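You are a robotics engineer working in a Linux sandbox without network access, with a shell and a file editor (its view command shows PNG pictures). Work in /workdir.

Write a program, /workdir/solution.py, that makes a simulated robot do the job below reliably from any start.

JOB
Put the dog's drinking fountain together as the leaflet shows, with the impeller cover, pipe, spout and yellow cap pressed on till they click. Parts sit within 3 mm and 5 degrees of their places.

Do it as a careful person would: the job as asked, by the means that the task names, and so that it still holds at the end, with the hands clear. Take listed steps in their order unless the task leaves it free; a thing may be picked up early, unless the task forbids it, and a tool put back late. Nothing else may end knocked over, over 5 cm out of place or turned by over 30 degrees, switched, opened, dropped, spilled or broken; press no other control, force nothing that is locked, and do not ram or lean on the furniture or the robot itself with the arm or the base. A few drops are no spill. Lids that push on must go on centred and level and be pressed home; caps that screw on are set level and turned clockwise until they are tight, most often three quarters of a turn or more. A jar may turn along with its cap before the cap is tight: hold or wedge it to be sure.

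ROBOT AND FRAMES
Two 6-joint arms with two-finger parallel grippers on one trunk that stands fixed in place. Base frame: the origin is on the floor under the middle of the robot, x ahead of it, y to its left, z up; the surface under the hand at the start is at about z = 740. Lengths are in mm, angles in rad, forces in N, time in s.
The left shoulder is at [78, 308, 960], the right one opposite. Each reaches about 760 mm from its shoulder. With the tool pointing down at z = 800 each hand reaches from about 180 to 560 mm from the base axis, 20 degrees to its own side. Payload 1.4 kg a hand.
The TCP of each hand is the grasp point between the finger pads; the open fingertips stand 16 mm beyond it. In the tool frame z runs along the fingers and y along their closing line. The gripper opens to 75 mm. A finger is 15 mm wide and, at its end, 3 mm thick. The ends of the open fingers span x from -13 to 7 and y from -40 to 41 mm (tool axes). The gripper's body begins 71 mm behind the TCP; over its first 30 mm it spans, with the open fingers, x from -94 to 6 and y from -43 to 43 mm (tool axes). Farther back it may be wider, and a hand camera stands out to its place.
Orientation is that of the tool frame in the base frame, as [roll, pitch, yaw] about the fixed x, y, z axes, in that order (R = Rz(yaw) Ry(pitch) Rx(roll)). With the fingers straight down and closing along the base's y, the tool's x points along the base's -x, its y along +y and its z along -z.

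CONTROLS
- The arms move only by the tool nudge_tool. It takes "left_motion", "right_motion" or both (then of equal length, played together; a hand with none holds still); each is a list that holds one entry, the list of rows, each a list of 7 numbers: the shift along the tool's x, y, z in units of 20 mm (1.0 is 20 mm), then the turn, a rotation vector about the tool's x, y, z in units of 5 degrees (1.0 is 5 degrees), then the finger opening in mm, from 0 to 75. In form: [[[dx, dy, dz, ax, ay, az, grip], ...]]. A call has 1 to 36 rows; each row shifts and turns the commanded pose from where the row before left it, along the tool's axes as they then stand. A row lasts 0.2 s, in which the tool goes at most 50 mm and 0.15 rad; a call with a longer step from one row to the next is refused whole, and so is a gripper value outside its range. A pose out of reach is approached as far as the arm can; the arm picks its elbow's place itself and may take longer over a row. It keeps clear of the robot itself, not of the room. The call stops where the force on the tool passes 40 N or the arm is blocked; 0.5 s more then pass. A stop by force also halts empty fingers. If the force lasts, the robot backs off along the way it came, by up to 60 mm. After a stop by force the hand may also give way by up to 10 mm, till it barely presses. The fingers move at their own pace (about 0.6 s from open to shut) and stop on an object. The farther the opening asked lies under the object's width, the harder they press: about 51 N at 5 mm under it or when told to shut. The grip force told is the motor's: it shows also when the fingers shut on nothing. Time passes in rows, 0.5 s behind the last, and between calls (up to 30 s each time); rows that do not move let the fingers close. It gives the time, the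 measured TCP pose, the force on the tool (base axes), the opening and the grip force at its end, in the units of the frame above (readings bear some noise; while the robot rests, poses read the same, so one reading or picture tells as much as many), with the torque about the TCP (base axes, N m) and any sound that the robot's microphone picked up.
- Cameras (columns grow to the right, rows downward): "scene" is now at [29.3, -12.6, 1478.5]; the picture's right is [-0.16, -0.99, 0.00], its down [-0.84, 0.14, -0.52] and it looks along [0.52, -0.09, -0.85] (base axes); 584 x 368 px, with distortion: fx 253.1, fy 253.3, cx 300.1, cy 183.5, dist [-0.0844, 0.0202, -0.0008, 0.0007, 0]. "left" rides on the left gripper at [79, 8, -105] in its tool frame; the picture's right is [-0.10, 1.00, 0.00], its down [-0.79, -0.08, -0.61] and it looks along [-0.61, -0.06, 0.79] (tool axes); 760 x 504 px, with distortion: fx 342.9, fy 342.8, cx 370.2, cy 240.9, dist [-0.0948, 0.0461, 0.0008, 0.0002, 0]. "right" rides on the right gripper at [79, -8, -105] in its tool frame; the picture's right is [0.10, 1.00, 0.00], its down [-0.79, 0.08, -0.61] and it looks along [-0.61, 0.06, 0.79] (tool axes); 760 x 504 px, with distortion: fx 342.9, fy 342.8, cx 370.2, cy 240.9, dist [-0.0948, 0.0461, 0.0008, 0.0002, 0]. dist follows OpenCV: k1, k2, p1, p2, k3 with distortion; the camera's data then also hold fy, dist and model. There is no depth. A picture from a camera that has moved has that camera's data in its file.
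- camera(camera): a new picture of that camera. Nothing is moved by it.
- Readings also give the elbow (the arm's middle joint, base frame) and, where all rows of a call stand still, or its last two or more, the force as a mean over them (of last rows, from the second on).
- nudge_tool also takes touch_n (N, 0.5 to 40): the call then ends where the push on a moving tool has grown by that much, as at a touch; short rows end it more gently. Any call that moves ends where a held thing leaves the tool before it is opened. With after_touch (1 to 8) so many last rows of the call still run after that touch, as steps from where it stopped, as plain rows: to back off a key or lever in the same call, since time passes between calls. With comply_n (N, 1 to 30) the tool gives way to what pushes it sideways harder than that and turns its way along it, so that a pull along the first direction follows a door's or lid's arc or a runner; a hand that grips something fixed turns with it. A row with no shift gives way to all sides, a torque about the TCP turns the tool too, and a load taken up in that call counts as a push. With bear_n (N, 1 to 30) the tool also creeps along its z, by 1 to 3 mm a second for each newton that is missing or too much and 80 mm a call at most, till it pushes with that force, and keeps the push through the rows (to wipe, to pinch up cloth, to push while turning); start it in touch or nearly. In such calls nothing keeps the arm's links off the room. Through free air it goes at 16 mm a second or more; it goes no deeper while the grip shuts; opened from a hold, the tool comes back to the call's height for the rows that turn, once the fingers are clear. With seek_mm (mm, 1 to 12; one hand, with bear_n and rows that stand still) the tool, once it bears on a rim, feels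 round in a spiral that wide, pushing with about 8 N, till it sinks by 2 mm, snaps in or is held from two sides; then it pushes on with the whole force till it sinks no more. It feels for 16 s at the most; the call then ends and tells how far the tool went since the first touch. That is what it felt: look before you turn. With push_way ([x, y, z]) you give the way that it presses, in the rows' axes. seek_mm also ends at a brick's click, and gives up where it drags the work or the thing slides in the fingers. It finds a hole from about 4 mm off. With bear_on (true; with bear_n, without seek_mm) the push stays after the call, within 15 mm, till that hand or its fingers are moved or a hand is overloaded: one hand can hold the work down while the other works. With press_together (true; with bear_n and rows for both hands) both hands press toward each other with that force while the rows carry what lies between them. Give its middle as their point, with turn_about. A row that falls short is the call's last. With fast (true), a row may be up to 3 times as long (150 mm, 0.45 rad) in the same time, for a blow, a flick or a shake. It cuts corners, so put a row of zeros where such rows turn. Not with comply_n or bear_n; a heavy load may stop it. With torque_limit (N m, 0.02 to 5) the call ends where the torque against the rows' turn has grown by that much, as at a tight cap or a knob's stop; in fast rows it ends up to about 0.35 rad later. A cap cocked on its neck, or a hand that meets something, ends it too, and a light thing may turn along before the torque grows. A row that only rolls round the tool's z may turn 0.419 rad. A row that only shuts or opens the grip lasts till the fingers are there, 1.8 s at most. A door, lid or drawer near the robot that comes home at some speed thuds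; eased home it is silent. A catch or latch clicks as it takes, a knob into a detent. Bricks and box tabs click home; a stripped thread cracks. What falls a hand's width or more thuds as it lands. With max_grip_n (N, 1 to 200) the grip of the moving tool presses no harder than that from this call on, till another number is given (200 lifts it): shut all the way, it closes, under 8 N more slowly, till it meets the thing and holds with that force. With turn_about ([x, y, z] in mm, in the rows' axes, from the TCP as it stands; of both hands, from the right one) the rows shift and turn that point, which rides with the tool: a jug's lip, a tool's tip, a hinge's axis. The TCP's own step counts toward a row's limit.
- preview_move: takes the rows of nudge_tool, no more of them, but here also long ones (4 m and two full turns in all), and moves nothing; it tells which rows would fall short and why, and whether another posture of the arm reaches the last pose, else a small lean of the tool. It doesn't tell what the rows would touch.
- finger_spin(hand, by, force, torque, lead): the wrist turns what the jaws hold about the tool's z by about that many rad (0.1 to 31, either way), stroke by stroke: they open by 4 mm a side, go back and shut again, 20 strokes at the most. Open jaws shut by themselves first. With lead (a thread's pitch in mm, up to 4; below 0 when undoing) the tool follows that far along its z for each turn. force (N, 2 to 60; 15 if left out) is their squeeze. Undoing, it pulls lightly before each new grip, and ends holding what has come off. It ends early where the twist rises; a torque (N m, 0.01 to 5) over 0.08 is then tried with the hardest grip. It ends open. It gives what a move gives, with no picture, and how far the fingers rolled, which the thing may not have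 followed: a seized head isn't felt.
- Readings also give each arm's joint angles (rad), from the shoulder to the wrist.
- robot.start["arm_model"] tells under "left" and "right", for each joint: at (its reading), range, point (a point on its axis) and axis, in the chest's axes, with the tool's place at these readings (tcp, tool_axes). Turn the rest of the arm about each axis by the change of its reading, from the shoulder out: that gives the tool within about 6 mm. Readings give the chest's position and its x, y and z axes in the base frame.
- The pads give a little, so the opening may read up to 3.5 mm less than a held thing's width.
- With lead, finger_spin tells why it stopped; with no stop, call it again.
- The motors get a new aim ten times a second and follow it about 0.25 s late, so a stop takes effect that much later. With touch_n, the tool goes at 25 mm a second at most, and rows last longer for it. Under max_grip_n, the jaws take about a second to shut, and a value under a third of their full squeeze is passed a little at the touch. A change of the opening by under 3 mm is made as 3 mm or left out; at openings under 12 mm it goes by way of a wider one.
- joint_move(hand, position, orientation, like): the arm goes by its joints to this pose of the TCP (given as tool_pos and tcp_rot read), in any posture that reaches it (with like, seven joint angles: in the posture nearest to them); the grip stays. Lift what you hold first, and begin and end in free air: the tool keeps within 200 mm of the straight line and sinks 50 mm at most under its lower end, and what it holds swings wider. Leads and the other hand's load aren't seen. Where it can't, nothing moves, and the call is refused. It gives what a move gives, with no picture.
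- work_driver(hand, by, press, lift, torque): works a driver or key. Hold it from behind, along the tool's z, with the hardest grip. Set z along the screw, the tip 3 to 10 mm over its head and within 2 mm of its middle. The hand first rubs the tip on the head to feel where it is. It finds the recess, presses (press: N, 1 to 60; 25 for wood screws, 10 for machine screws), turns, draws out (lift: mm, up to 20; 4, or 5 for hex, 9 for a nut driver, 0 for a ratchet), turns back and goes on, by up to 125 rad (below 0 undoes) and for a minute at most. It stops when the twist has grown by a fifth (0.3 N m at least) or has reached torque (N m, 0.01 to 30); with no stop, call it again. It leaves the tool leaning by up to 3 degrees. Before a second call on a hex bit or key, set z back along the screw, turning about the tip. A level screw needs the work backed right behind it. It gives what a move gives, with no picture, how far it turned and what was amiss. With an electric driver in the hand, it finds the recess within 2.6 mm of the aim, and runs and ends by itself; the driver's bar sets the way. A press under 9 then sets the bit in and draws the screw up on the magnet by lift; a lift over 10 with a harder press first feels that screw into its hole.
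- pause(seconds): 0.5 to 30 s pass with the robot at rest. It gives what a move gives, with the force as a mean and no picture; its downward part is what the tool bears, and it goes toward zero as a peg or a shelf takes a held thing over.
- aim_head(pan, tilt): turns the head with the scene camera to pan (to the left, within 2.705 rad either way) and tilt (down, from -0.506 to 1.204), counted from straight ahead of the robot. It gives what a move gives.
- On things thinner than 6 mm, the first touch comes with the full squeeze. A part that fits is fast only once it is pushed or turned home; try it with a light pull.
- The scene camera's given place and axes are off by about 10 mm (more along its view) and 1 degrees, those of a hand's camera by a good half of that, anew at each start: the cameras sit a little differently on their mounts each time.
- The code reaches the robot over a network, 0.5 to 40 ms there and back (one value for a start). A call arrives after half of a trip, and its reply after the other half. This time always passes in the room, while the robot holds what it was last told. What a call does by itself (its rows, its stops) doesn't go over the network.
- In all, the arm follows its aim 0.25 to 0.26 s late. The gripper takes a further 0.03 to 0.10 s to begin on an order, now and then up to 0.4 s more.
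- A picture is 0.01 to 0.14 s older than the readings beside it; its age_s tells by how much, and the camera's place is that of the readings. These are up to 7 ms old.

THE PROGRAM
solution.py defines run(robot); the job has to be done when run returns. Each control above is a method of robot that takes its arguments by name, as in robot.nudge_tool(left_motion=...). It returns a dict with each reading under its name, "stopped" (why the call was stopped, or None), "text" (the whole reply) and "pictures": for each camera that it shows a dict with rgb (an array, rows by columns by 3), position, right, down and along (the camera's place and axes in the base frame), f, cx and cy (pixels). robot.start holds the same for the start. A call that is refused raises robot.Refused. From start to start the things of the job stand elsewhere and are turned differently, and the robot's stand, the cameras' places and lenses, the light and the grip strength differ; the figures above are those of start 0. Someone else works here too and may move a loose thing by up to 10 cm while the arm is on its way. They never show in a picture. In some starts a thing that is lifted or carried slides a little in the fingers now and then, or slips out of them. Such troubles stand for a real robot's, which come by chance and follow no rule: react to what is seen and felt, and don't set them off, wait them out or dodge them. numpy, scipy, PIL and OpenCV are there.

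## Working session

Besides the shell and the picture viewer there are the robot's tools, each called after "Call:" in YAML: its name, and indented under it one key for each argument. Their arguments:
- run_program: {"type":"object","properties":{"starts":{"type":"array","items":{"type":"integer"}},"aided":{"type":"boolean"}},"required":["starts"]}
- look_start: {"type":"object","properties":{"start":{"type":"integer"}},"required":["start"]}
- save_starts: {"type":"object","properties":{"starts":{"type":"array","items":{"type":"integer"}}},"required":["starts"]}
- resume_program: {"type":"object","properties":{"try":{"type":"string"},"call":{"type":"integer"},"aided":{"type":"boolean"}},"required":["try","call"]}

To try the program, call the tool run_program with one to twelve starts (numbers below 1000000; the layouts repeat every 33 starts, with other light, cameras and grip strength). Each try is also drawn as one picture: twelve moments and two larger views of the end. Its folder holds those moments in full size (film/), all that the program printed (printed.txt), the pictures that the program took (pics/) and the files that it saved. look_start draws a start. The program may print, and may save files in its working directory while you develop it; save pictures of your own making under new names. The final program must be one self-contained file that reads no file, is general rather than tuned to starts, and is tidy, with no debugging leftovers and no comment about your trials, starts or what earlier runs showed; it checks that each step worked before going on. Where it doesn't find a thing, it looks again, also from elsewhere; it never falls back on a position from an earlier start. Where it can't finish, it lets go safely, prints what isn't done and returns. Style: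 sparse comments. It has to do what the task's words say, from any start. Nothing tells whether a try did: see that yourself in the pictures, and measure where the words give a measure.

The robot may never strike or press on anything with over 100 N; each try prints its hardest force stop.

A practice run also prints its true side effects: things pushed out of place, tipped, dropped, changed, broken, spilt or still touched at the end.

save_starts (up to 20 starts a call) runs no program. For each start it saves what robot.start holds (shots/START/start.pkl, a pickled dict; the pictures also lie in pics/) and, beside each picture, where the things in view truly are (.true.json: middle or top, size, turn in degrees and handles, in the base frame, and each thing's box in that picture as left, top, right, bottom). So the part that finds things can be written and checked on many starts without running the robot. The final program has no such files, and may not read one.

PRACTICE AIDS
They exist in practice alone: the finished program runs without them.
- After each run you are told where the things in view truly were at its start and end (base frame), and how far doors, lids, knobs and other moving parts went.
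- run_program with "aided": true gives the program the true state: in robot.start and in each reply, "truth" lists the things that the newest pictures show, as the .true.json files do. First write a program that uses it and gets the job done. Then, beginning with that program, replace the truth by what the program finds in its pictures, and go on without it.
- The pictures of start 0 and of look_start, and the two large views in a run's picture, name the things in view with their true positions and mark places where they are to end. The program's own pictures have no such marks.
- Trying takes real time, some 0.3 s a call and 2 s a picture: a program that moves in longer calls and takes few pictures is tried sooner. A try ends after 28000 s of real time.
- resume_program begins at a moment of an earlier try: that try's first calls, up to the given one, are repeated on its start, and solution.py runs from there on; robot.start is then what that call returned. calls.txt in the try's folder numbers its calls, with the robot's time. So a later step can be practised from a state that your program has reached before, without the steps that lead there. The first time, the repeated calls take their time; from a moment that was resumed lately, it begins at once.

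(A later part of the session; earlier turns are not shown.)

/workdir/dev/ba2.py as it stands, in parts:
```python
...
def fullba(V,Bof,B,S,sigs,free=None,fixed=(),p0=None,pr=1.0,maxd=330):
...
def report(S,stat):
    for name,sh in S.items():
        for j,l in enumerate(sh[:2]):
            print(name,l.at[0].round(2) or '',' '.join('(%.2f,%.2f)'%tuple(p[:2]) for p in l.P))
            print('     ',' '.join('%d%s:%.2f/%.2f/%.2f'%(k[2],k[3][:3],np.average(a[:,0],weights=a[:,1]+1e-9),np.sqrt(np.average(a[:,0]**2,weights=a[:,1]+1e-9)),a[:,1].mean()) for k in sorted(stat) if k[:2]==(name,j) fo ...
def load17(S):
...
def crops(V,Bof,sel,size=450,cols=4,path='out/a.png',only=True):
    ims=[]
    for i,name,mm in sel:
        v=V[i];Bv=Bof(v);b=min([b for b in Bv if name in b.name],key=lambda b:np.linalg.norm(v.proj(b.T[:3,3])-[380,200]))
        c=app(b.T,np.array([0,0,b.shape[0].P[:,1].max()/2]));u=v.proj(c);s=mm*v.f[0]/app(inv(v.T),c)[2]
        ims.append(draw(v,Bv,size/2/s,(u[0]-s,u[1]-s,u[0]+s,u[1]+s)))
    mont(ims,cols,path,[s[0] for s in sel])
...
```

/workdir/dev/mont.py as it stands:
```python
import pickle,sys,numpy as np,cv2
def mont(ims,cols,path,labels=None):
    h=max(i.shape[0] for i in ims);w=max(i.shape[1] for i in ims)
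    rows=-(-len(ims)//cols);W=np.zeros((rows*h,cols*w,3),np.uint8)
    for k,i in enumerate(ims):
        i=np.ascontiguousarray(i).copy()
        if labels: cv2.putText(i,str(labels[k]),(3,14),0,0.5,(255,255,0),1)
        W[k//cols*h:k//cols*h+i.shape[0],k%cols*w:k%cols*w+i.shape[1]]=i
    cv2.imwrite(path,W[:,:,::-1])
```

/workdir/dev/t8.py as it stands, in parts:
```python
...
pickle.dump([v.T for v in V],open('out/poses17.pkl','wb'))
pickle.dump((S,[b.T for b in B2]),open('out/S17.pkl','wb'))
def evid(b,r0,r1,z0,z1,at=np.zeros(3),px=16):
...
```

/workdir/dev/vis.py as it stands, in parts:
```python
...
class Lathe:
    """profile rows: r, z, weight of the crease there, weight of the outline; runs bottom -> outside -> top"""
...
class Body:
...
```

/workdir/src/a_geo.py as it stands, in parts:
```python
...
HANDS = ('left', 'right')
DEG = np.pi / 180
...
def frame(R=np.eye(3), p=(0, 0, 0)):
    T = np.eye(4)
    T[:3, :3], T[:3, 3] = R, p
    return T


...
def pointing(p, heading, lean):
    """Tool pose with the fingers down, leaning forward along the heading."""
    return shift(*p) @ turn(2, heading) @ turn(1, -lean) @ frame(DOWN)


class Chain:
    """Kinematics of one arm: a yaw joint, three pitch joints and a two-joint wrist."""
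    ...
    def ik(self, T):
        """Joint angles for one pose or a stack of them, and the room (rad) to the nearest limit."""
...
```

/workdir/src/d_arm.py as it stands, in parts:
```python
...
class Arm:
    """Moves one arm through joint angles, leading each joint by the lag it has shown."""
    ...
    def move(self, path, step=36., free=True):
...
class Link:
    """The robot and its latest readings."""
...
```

Call:
run_program:
  starts: [33,37,41,42]

```text
start 33: the program ran to its end; ended at 14 s after 16 calls; force stops 0; side effects: none; picture: runs/010_start33/film.png
truly, at the start (base frame, mm): fountain basin middle [507.0, -131.0, 786.0], turned 164.0 degrees; pump motor middle [379.0, 74.0, 763.0], turned 5.0 degrees; pump impeller middle [376.0, 177.0, 763.0], turned 167.0 degrees; foam ring middle [433.0, -373.0, 761.0], turned -26.0 degrees; filter plate middle [579.0, 255.0, 761.0], turned -89.0 degrees; carbon filter middle [365.0, 269.0, 755.0], turned -129.0 degrees; carbon filter middle [440.0, 157.0, 758.0], turned -91.0 degrees; drinking dish middle [525.0, -552.0, 762.0], turned -17.0 degrees; impeller cover middle [530.0, 45.0, 764.0], turned -91.0 degrees; riser pipe middle [595.0, 44.0, 788.0], turned -91.0 degrees; dome spout middle [587.0, -329.0, 763.0], turned -91.0 degrees; drying board middle [491.0, -433.0, 744.0], turned -91.0 degrees; drying board middle [497.0, 156.0, 744.0], turned -91.0 degrees
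truly, at the end (base frame, mm): fountain basin middle [507.0, -131.0, 786.0], turned 164.0 degrees; pump motor middle [379.0, 74.0, 763.0], turned 5.0 degrees; pump impeller middle [376.0, 177.0, 763.0], turned 167.0 degrees; foam ring middle [433.0, -373.0, 761.0], turned -26.0 degrees; filter plate middle [579.0, 255.0, 761.0], turned -89.0 degrees; carbon filter middle [365.0, 269.0, 755.0], turned -129.0 degrees; carbon filter middle [440.0, 157.0, 758.0], turned -91.0 degrees; drinking dish middle [525.0, -552.0, 762.0], turned -17.0 degrees; impeller cover middle [530.0, 45.0, 764.0], turned -91.0 degrees; riser pipe middle [595.0, 44.0, 788.0], turned -91.0 degrees; dome spout middle [587.0, -329.0, 763.0], turned -91.0 degrees; spout cap middle [554.0, -402.0, 757.0], turned 168.0 degrees; drying board middle [491.0, -433.0, 744.0], turned -91.0 degrees; drying board middle [497.0, 156.0, 744.0], turned -91.0 degrees
right (330, -150) [-0.136 -1.191  1.7    0.    -0.004  0.002] [ 1.6  2.4  1.4 -2.4  0.   2.7] 1.8
right (450, -80) [ 1.212 -0.963 -0.8    0.002 -0.004 -0.   ] [ 3.4  3.2 -1.1  1.2  0.7  5. ] 3.2
right (530, -400) [-0.614  1.182 -0.8   -0.     0.005 -0.008] [ 1.8  2.7 -1.7  0.2 -2.7  0.2] 5.4
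right (400, -400) [ 0.319  1.625 -0.5    0.004  0.003  0.003] [-0.1  1.3 -1.3 -0.5 -1.4 -0.9] 6.8
left (330, 100) [-7.360e-01 -1.112e+00  8.000e-01 -1.000e-02  1.000e-03 -5.000e-03] [ 0.2  2.  -0.3  0.6  4.2  1.3] 9.0
left (450, -40) [-0.005 -1.507 -4.     0.01   0.006  0.014] [-1.7 -4.5  2.5 -0.6  0.7 -6.6] 10.8
left (530, 200) [ 9.860e-01  2.182e+00 -2.000e-01  2.000e-03 -8.000e-03 -8.000e-03] [ 0.5 -2.2 -1.1  4.   0.7 -0.7] 12.6
left (400, 250) [ 4.124e+00  5.600e-01  4.500e+00  0.000e+00 -1.000e-02 -2.000e-03] [ 2.2 -5.1  8.8  1.1  0.8  1.9] 13.9
wall 1798643651.249845 14.016106128692627

start 37: the program ran to its end; ended at 15 s after 16 calls; force stops 0; side effects: none; picture: runs/010_start37/film.png
truly, at the start (base frame, mm): fountain basin middle [486.0, 32.0, 786.0], turned -176.0 degrees; pump motor middle [323.0, 217.0, 763.0], turned 109.0 degrees; pump impeller middle [404.0, 224.0, 763.0], turned 63.0 degrees; foam ring middle [339.0, -200.0, 761.0], turned 141.0 degrees; filter plate middle [528.0, 409.0, 761.0], turned -151.0 degrees; carbon filter middle [344.0, 439.0, 758.0], turned 79.0 degrees; carbon filter middle [312.0, 346.0, 755.0], turned -177.0 degrees; drinking dish middle [393.0, -406.0, 762.0], turned 172.0 degrees; impeller cover middle [500.0, 230.0, 764.0], turned -141.0 degrees; riser pipe middle [544.0, 202.0, 788.0], turned -92.0 degrees; dome spout middle [533.0, -229.0, 763.0], turned -96.0 degrees; spout cap middle [511.0, -137.0, 748.0], turned -77.0 degrees; drying board middle [428.0, -324.0, 744.0], turned -96.0 degrees; drying board middle [447.0, 314.0, 744.0], turned -92.0 degrees
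truly, at the end (base frame, mm): fountain basin middle [486.0, 32.0, 786.0], turned -176.0 degrees; pump motor middle [323.0, 217.0, 763.0], turned 109.0 degrees; pump impeller middle [404.0, 224.0, 763.0], turned 63.0 degrees; foam ring middle [339.0, -200.0, 761.0], turned 141.0 degrees; filter plate middle [528.0, 409.0, 761.0], turned -151.0 degrees; carbon filter middle [344.0, 439.0, 758.0], turned 79.0 degrees; carbon filter middle [312.0, 346.0, 755.0], turned -177.0 degrees; drinking dish middle [393.0, -406.0, 762.0], turned 172.0 degrees; impeller cover middle [500.0, 230.0, 764.0], turned -141.0 degrees; riser pipe middle [544.0, 202.0, 788.0], turned -92.0 degrees; dome spout middle [533.0, -229.0, 763.0], turned -96.0 degrees; spout cap middle [511.0, -137.0, 748.0], turned -77.0 degrees; drying board middle [428.0, -324.0, 744.0], turned -96.0 degrees; drying board middle [447.0, 314.0, 744.0], turned -92.0 degrees
right (330, -150) [-2.110e-01  2.563e+00  3.000e-01  6.000e-03 -0.000e+00 -2.000e-03] [-3.2 -0.5  0.7  1.2  1.2 -4.8] 2.0
right (450, -80) [ 2.03  -0.994 -0.     0.    -0.004 -0.004] [-0.2 -1.4  1.7  2.6  0.6 -4.3] 3.5
right (530, -400) [-1.911 -0.104  0.8    0.     0.009  0.002] [ 0.1 -2.   4.2 -3.2 -0.6 -1.9] 5.5
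right (400, -400) [ 1.627e+00  1.050e+00  3.000e-01  1.000e-03 -4.000e-03 -1.000e-03] [-2.1 -2.9  5.3 -2.1 -0.7 -4.8] 6.9
left (330, 100) [-0.301 -1.465 -0.1   -0.004  0.003 -0.007] [-0.8 -1.   0.6  0.5  2.9  1.4] 9.4
left (450, -40) [-1.677e+00  6.240e-01 -1.500e+00  2.000e-03  1.000e-03  6.000e-03] [-1.7  1.7 -6.1  3.6  1.7 -2.6] 11.2
left (530, 200) [ 2.389  1.896  0.5    0.006 -0.004 -0.003] [-0.1 -0.4 -2.5  3.6 -3.2  1. ] 13.1
left (400, 250) [-4.74e-01  8.74e-01 -1.10e+00  0.00e+00 -1.00e-03  4.00e-03] [ 1.3  1.2 -5.8  5.8 -3.5  0.8] 14.7
wall 1798643651.0419304 12.829691648483276

start 41: the program ran to its end; ended at 14 s after 16 calls; force stops 0; side effects: none; picture: runs/010_start41/film.png
truly, at the start (base frame, mm): fountain basin middle [438.0, -145.0, 786.0], turned -89.0 degrees; pump motor middle [309.0, 125.0, 760.0], turned -37.0 degrees; pump impeller middle [371.0, 98.0, 763.0], turned -65.0 degrees; foam ring middle [315.0, -399.0, 761.0], turned -129.0 degrees; filter plate middle [541.0, 286.0, 761.0], turned 156.0 degrees; carbon filter middle [481.0, 148.0, 758.0], turned 127.0 degrees; carbon filter middle [369.0, 236.0, 758.0], turned -102.0 degrees; drinking dish middle [512.0, -493.0, 762.0], turned -82.0 degrees; impeller cover middle [404.0, 141.0, 764.0], turned 5.0 degrees; riser pipe middle [542.0, 87.0, 788.0], turned -102.0 degrees; dome spout middle [533.0, -321.0, 763.0], turned -90.0 degrees; spout cap middle [275.0, -300.0, 748.0], turned -105.0 degrees; drying board middle [467.0, 215.0, 744.0], turned -102.0 degrees; drying board middle [439.0, -427.0, 744.0], turned -90.0 degrees
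truly, at the end (base frame, mm): fountain basin middle [438.0, -145.0, 786.0], turned -89.0 degrees; pump motor middle [309.0, 125.0, 760.0], turned -37.0 degrees; pump impeller middle [371.0, 98.0, 763.0], turned -65.0 degrees; foam ring middle [315.0, -399.0, 761.0], turned -129.0 degrees; filter plate middle [541.0, 286.0, 761.0], turned 156.0 degrees; carbon filter middle [481.0, 148.0, 758.0], turned 127.0 degrees; carbon filter middle [369.0, 236.0, 758.0], turned -102.0 degrees; drinking dish middle [512.0, -493.0, 762.0], turned -82.0 degrees; impeller cover middle [404.0, 141.0, 764.0], turned 5.0 degrees; riser pipe middle [542.0, 87.0, 788.0], turned -102.0 degrees; dome spout middle [533.0, -321.0, 763.0], turned -90.0 degrees; spout cap middle [275.0, -300.0, 748.0], turned -105.0 degrees; drying board middle [439.0, -427.0, 744.0], turned -90.0 degrees; drying board middle [467.0, 215.0, 744.0], turned -102.0 degrees
right (330, -150) [ 0.381 -0.222  0.2   -0.001 -0.004 -0.003] [-0.5  1.  -0.4  0.8 -2.  -1.4] 1.9
right (450, -80) [-9.760e-01  1.416e+00 -1.300e+00 -0.000e+00 -0.000e+00  1.000e-03] [-2.9  1.3 -3.1  3.3 -2.7 -4.9] 3.3
right (530, -400) [-1.212 -1.709 -2.2    0.006  0.003  0.004] [ 0.6  1.3 -6.9  5.4  1.1 -0.5] 5.5
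right (400, -400) [ 1.924 -0.158  0.6   -0.002 -0.003 -0.002] [-0.7 -0.7 -4.3  6.2 -0.1 -2.2] 6.9
left (330, 100) [ 0.287 -1.281 -0.4   -0.008 -0.005 -0.007] [-0.5  2.2 -2.7  4.6  2.2  2.1] 8.9
left (450, -40) [-1.860e-01  1.314e+00 -9.000e-01  8.000e-03  1.000e-03  6.000e-03] [-0.6  1.5 -3.1  3.1 -0.8  0.1] 10.7
left (530, 200) [ 1.888e+00  5.910e-01 -6.000e-01 -1.000e-03 -1.000e-03  0.000e+00] [ 0.7 -1.  -0.9  3.9 -0.3  1.3] 12.5
left (400, 250) [ 1.226 -0.831  0.2   -0.002 -0.007  0.004] [-0.3 -0.3 -1.3  6.9 -0.9 -1.6] 13.9
wall 1798643651.0809374 12.946499586105347

start 42: the program ran to its end; ended at 13 s after 16 calls; force stops 0; side effects: none; picture: runs/010_start42/film.png
truly, at the start (base frame, mm): fountain basin middle [404.0, -129.0, 786.0], turned 169.0 degrees; pump motor middle [321.0, 32.0, 759.0], turned 23.0 degrees; pump impeller middle [324.0, 371.0, 750.0], turned -49.0 degrees; foam ring middle [364.0, -479.0, 761.0], turned -128.0 degrees; filter plate middle [472.0, 292.0, 761.0], turned -2.0 degrees; carbon filter middle [330.0, 217.0, 758.0], turned -12.0 degrees; carbon filter middle [344.0, 155.0, 758.0], turned -83.0 degrees; drinking dish middle [551.0, -552.0, 760.0], turned 133.0 degrees; impeller cover middle [491.0, 62.0, 764.0], turned -83.0 degrees; riser pipe middle [555.0, 70.0, 788.0], turned -83.0 degrees; dome spout middle [406.0, -353.0, 763.0], turned -129.0 degrees; spout cap middle [487.0, -378.0, 757.0], turned 60.0 degrees; drying board middle [443.0, 167.0, 744.0], turned -83.0 degrees; drying board middle [450.0, -465.0, 744.0], turned -93.0 degrees
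truly, at the end (base frame, mm): fountain basin middle [404.0, -129.0, 786.0], turned 169.0 degrees; pump motor middle [321.0, 32.0, 759.0], turned 23.0 degrees; pump impeller middle [324.0, 371.0, 750.0], turned -49.0 degrees; foam ring middle [364.0, -479.0, 761.0], turned -128.0 degrees; filter plate middle [472.0, 292.0, 761.0], turned -2.0 degrees; carbon filter middle [330.0, 217.0, 758.0], turned -12.0 degrees; carbon filter middle [344.0, 155.0, 758.0], turned -83.0 degrees; drinking dish middle [551.0, -552.0, 760.0], turned 133.0 degrees; impeller cover middle [491.0, 62.0, 764.0], turned -83.0 degrees; riser pipe middle [555.0, 70.0, 788.0], turned -83.0 degrees; dome spout middle [406.0, -353.0, 763.0], turned -129.0 degrees; spout cap middle [487.0, -378.0, 757.0], turned 60.0 degrees; drying board middle [443.0, 167.0, 744.0], turned -83.0 degrees; drying board middle [450.0, -465.0, 744.0], turned -93.0 degrees
right (330, -150) [-0.66  -0.649  0.2    0.    -0.004 -0.   ] [-0.   3.  -1.6  0.1 -0.7  0. ] 1.8
right (450, -80) [ 0.496  1.866 -0.3    0.004 -0.004  0.003] [-1.5  2.8 -2.2  3.1  0.2 -0.4] 3.1
right (530, -400) [ 9.000e-02 -2.401e+00 -5.000e-01 -0.000e+00  7.000e-03  2.000e-03] [ 1.  -1.2  2.5 -0.5  0.7  4.5] 5.2
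right (400, -400) [ 0.325 -1.755 -0.2    0.     0.007 -0.006] [ 3.4 -5.5  5.8 -2.7 -1.3  4.5] 6.6
left (330, 100) [ 0.268 -1.006  0.8   -0.007 -0.004  0.   ] [-0.1  1.6 -0.   1.7  1.4 -0.7] 8.5
left (450, -40) [-1.103  1.194 -0.9    0.009 -0.002  0.002] [-1.5  2.7 -3.   1.4 -2.8 -3.1] 10.3
left (530, 200) [ 1.29e+00 -9.01e-01 -1.00e+00 -2.00e-03 -1.00e-03 -1.00e-03] [-1.9  0.6 -2.2  3.2 -2.  -3.1] 12.0
left (400, 250) [ 0.728  1.086 -0.5    0.002  0.002 -0.   ] [-0.2 -1.1 -1.7  3.6 -2.2  0.6] 13.3
wall 1798643649.6901567 12.438889026641846
```

```bash
cd /workdir; ls runs; tail -qn1 runs/01*/printed.txt
```

```text
002_start1
004_start0
005_start0
006_start0
007_start17
008_start17
009_start17
010_start33
010_start37
010_start41
010_start42
wall 1798643651.249845 14.016106128692627
wall 1798643651.0419304 12.829691648483276
wall 1798643651.0809374 12.946499586105347
wall 1798643649.6901567 12.438889026641846
```

```bash
cd /workdir; ls runs/010_start41 runs/010_start41/pics | head -40; python - <<'E'
import sys;sys.path.insert(0,'dev')
import pickle,numpy as np
from mont import mont
L=pickle.load(open('runs/010_start41/log.pkl','rb'))['log']
mont([np.ascontiguousarray(l['pic']['rgb'][::-1,::-1]) for l in L],2,'out/a.png')
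E
```

```text
runs/010_start41:
calls.txt
film
film.png
log.pkl
pics
printed.txt
solution.py

runs/010_start41/pics:
000_left.json
000_left.png
000_right.json
000_right.png
000_scene.json
000_scene.png
002_right.json
002_right.png
004_right.json
004_right.png
007_right.json
007_right.png
009_right.json
009_right.png
011_left.json
011_left.png
014_left.json
014_left.png
016_left.json
016_left.png
018_left.json
018_left.png
```

View /workdir/out/a.png

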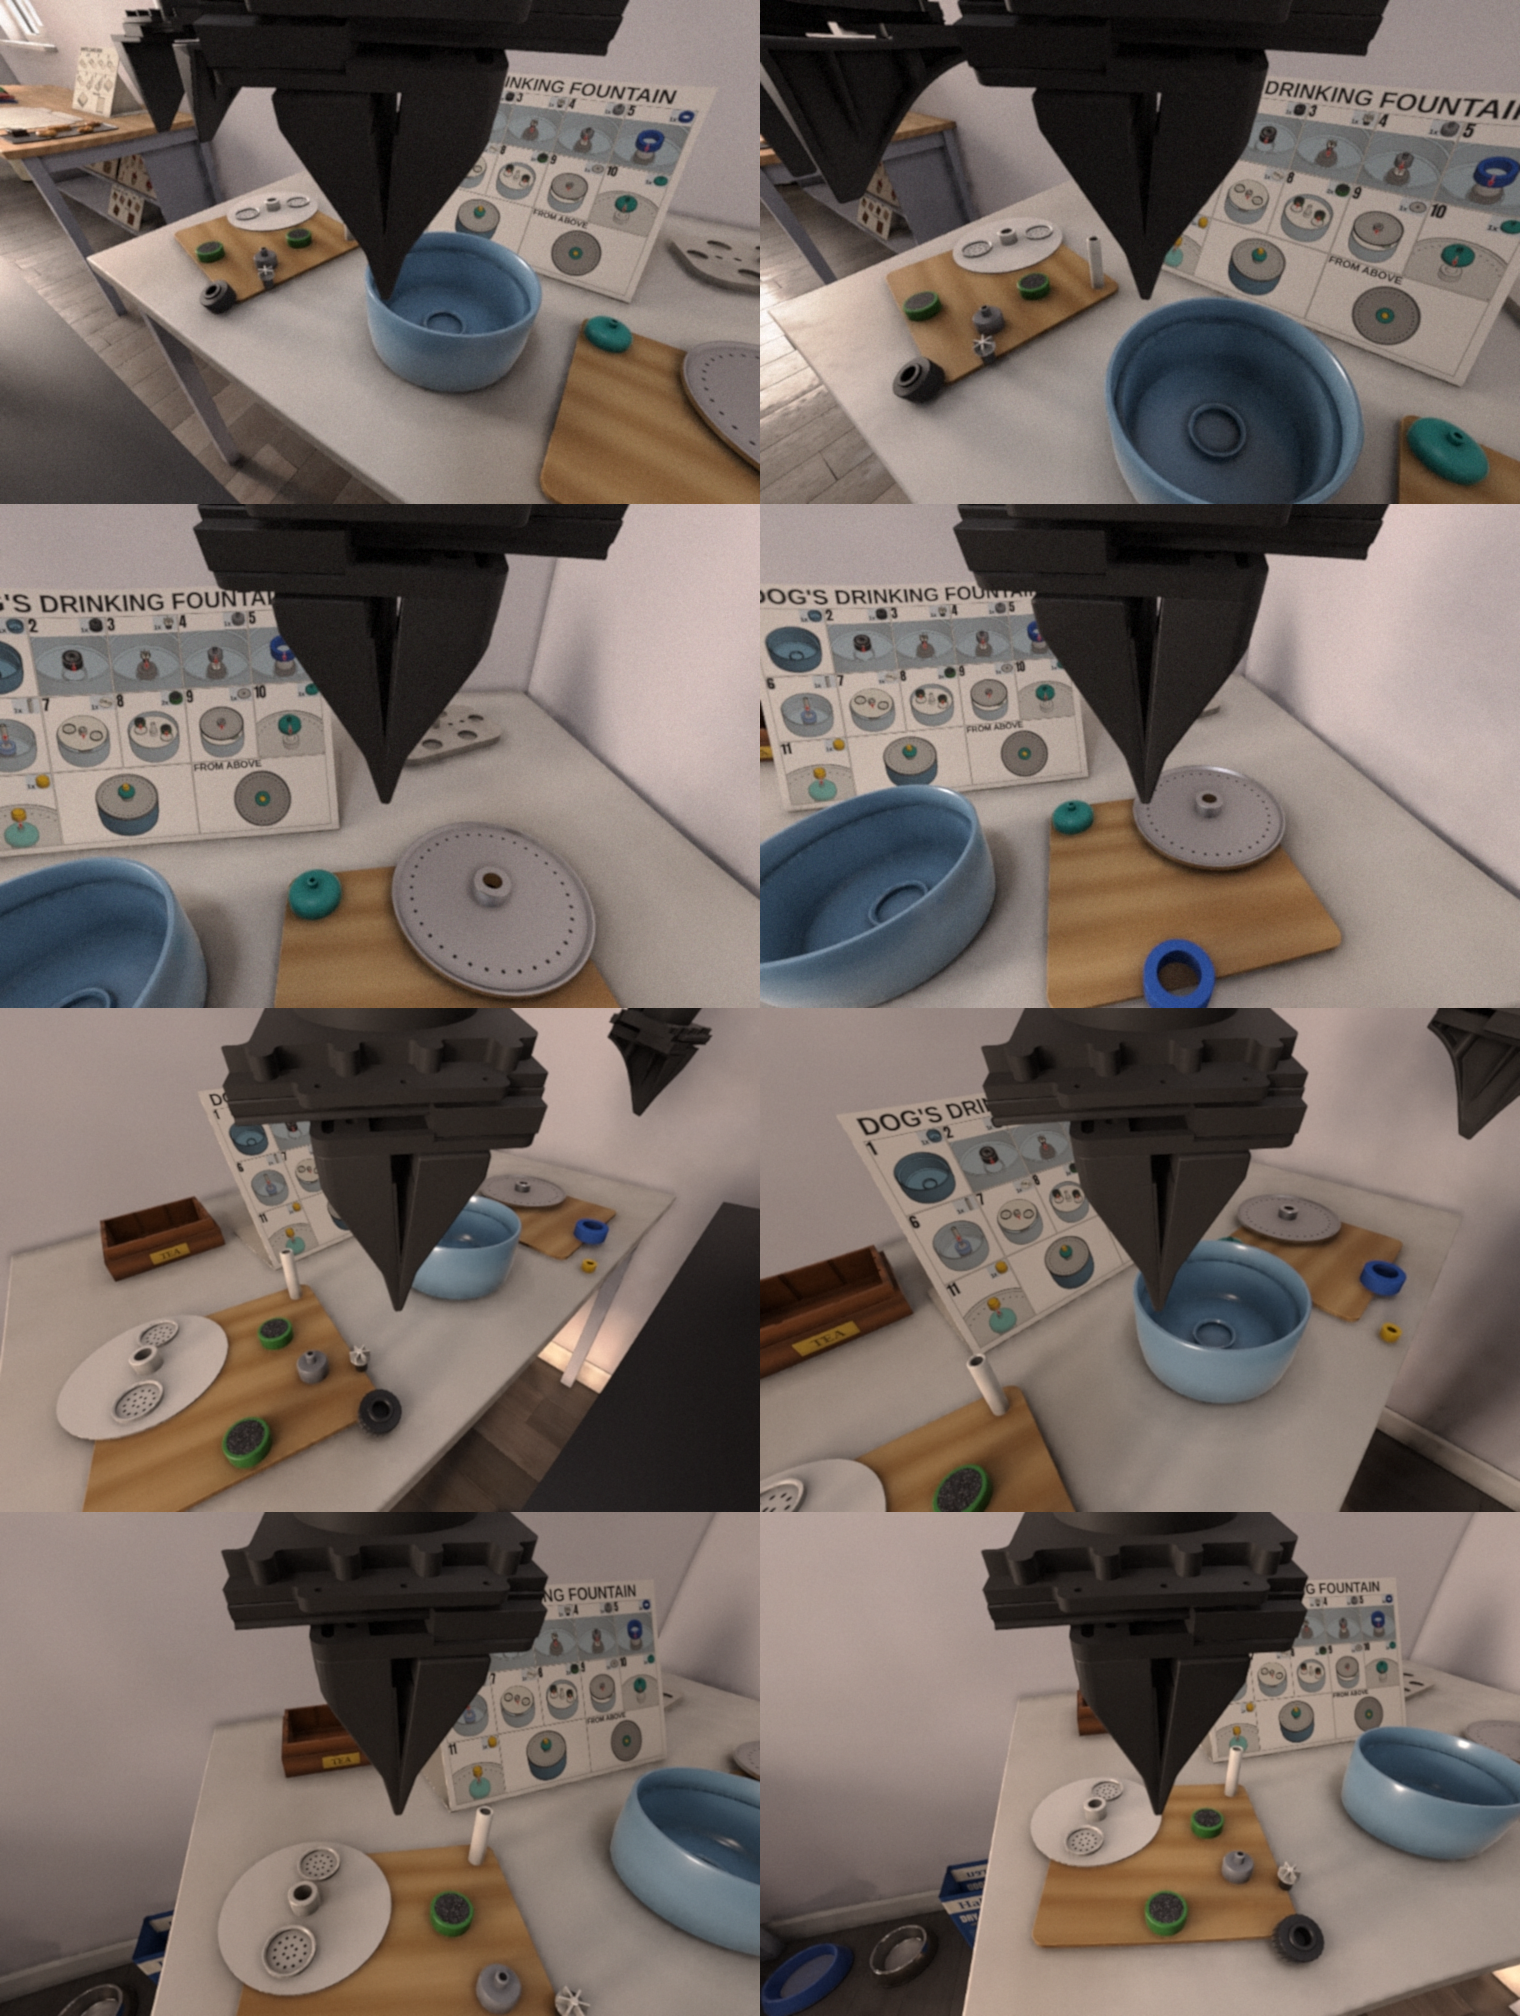

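```bash
cd /workdir; cat > dev/e5.py <<'E'

import pickle,time
def run(robot):
    link=Link(robot);arms={h:Arm(link,h) for h in HANDS};log=[]
    def shot(h):
        c=robot.camera(camera=h);log.append(dict(cam=h,pic=c['pictures'][h],r={k:v for k,v in link.reading.items() if k not in('pictures','truth')},truth=c.get('truth')))
    for h,ts in (('right',[(260,-160),(400,-110),(460,-400),(270,-430)]),('left',[(270,130),(400,50),(460,230),(270,330)])):
        a=arms[h];a.grip=0.
        for t in ts:
            d=np.array(t)-a.chain.base;hd=np.arctan2(d[1],d[0])*0.6
            q,room=a.chain.ik(pointing([*t,985],hd,5*DEG));assert room>0,(t,q)
            a.move([q]);shot(h)
    pickle.dump(dict(start=robot.start,log=log),open('log.pkl','wb'))
E
cat src/a_geo.py src/d_arm.py dev/e5.py > solution.py; python - <<'E'
import sys,pickle;sys.path.insert(0,'src')
from a_geo import *
st=pickle.load(open('shots/0/start.pkl','rb'))
for h,ts in (('right',[(260,-160),(400,-110),(460,-400),(270,-430)]),('left',[(270,130),(400,50),(460,230),(270,330)])):
    k=Chain(st,h)
    for t in ts:
        d=np.array(t)-k.base;hd=np.arctan2(d[1],d[0])*.6;print(k.ik(pointing([*t,985],hd,5*DEG))[1])
E
cat > dev/t10.py <<'E'
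from ba2 import *
S,Ts=pickle.load(open('out/S17.pkl','rb'))
P=S['fountain basin'][0].P[:13].copy();P[12,1]=7
S['fountain basin']=[Lathe(np.vstack([P,[(25.5,7,.5,1),(25.5,17,1,1),(23.3,17,1,1),(21.7,14.5,1,1),(21.7,7,1,1),(0,7,0,0)]]))]
S['impeller cover']=[Lathe([(13,0,0,0),(16,0,0,0),(16.9,0.8,1,1),(16.9,18.4,1,1),(15.5,20,1,1),(5.2,20,1,1),(5.2,29,1,1),(4.3,31,1,1),(3,31,1,1),(3,17,0,0),(13,17,0,0)])]
V,B,Bof=load17(S)
cov=[b for b in B if 'cover' in b.name][0];cov0=Body(cov.name,cov.shape,frame(np.eye(3),[434,237,749]));B2=B+[cov0]
Bof=lambda v:[b for b in B2 if b is not(cov if v.i<28 else cov0)]
fixed={(n,i,1) for n,sh in S.items() for i,p in enumerate(sh[0].P) if p[1]==sh[0].P[:,1].max()}|{('filter plate',3,0)}
st=fullba(V,Bof,B2,S,[1.5,1.5,1.2,1,1,1,.8,.8,.7,.7],fixed=fixed,pr=3)
report({k:S[k] for k in('fountain basin','impeller cover','pump motor','riser pipe')},st)
pickle.dump((S,[b.T for b in B2]),open('out/S17b.pkl','wb'))
crops(V,lambda v:[b for b in Bof(v)],[(2,'basin',45),(7,'motor',30),(9,'cover',25),(11,'impeller',22),(26,'cover',25),(27,'cover',25),(47,'dome',33),(51,'cap',17)],size=380)
E
python dev/t10.py
```

```text
0.2732184671368971
0.10330569418068403
0.01863193733998636
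0.27378218736983406
0.26952760016009525
-0.03252402270666699
0.045175308841837625
0.2646829982249208
fountain basin  (0.00,0.00) (86.00,0.00) (87.57,3.02) (90.08,5.87) (93.95,29.76) (95.81,81.07) (95.81,90.00) (94.51,92.00) (91.44,92.00) (89.86,65.99) (82.91,65.99) (80.00,12.00) (76.00,7.98) (25.48,7.98) (25.48,16.98) (23.50,16.98) (21.66,14.78) (21.66,8.02) (0.00,8.02)
      3sid:-0.09/0.25/0.84 3sil:0.00/0.21/0.86 4sid:-0.02/0.43/0.79 4sil:-0.03/0.32/0.82 5sid:0.03/0.36/0.81 6sil:-0.03/0.51/0.76 7cre:-0.04/0.42/0.75 7sil:0.05/0.39/0.78 8cre:-0.00/0.41/0.70 8sil:-0.06/0.37/0.80 9cre:-0.01/0.45/0.74 10cre:0.00/0.43/0.71 10sil:0.04/0.43/0.68 13cre:0.02/0.52/0.70 13sid:-0.05/0.39/0.81 14cre:-0.07/0.49/0.72 14sil:0.01/0.42/0.68 15cre:0.00/0.48/0.72 16cre:0.02/0.55/0.69 16sil:0.02/0.63/0.65 17cre:0.07/0.60/0.65
impeller cover  (13.00,0.00) (16.00,0.00) (16.92,-0.12) (16.92,17.39) (15.58,18.94) (5.37,18.94) (5.37,29.80) (3.28,31.00) (3.27,31.00) (3.27,17.00) (13.00,17.00)
      2sid:0.11/0.35/0.83 2sil:0.01/0.33/0.83 3cre:-0.01/0.71/0.60 3sil:0.03/0.52/0.76 4cre:-0.00/0.46/0.77 4sil:0.06/0.36/0.82 5cre:-0.06/0.36/0.79 5sid:-0.01/0.41/0.81 6cre:0.06/0.38/0.78 6sil:0.08/0.51/0.74 7cre:0.02/0.36/0.82 8cre:0.03/0.38/0.83 8sil:-0.01/0.31/0.82
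pump motor  (0.00,0.00) (19.77,0.00) (20.34,0.34) (20.34,23.72) (12.52,23.72) (12.52,25.98) (11.53,28.00) (8.92,28.00) (8.92,10.00) (0.00,10.00)
      2sid:-0.03/0.65/0.68 2sil:-0.08/0.54/0.73 3cre:0.42/0.71/0.65 3sil:0.11/0.47/0.81 4cre:0.09/0.36/0.76 5sil:-0.05/0.43/0.73 6cre:-0.01/0.30/0.78 6sil:0.02/0.44/0.65 7cre:0.01/0.32/0.75 7sil:0.09/0.48/0.75
riser pipe  (6.94,0.00) (8.22,0.00) (8.82,-0.16) (8.82,75.00) (7.00,77.00) (6.94,77.00)
      2sid:0.03/0.35/0.80 2sil:0.04/0.45/0.75 4cre:-0.08/0.57/0.73 5cre:-0.16/0.60/0.72 5sil:0.01/0.46/0.75
```

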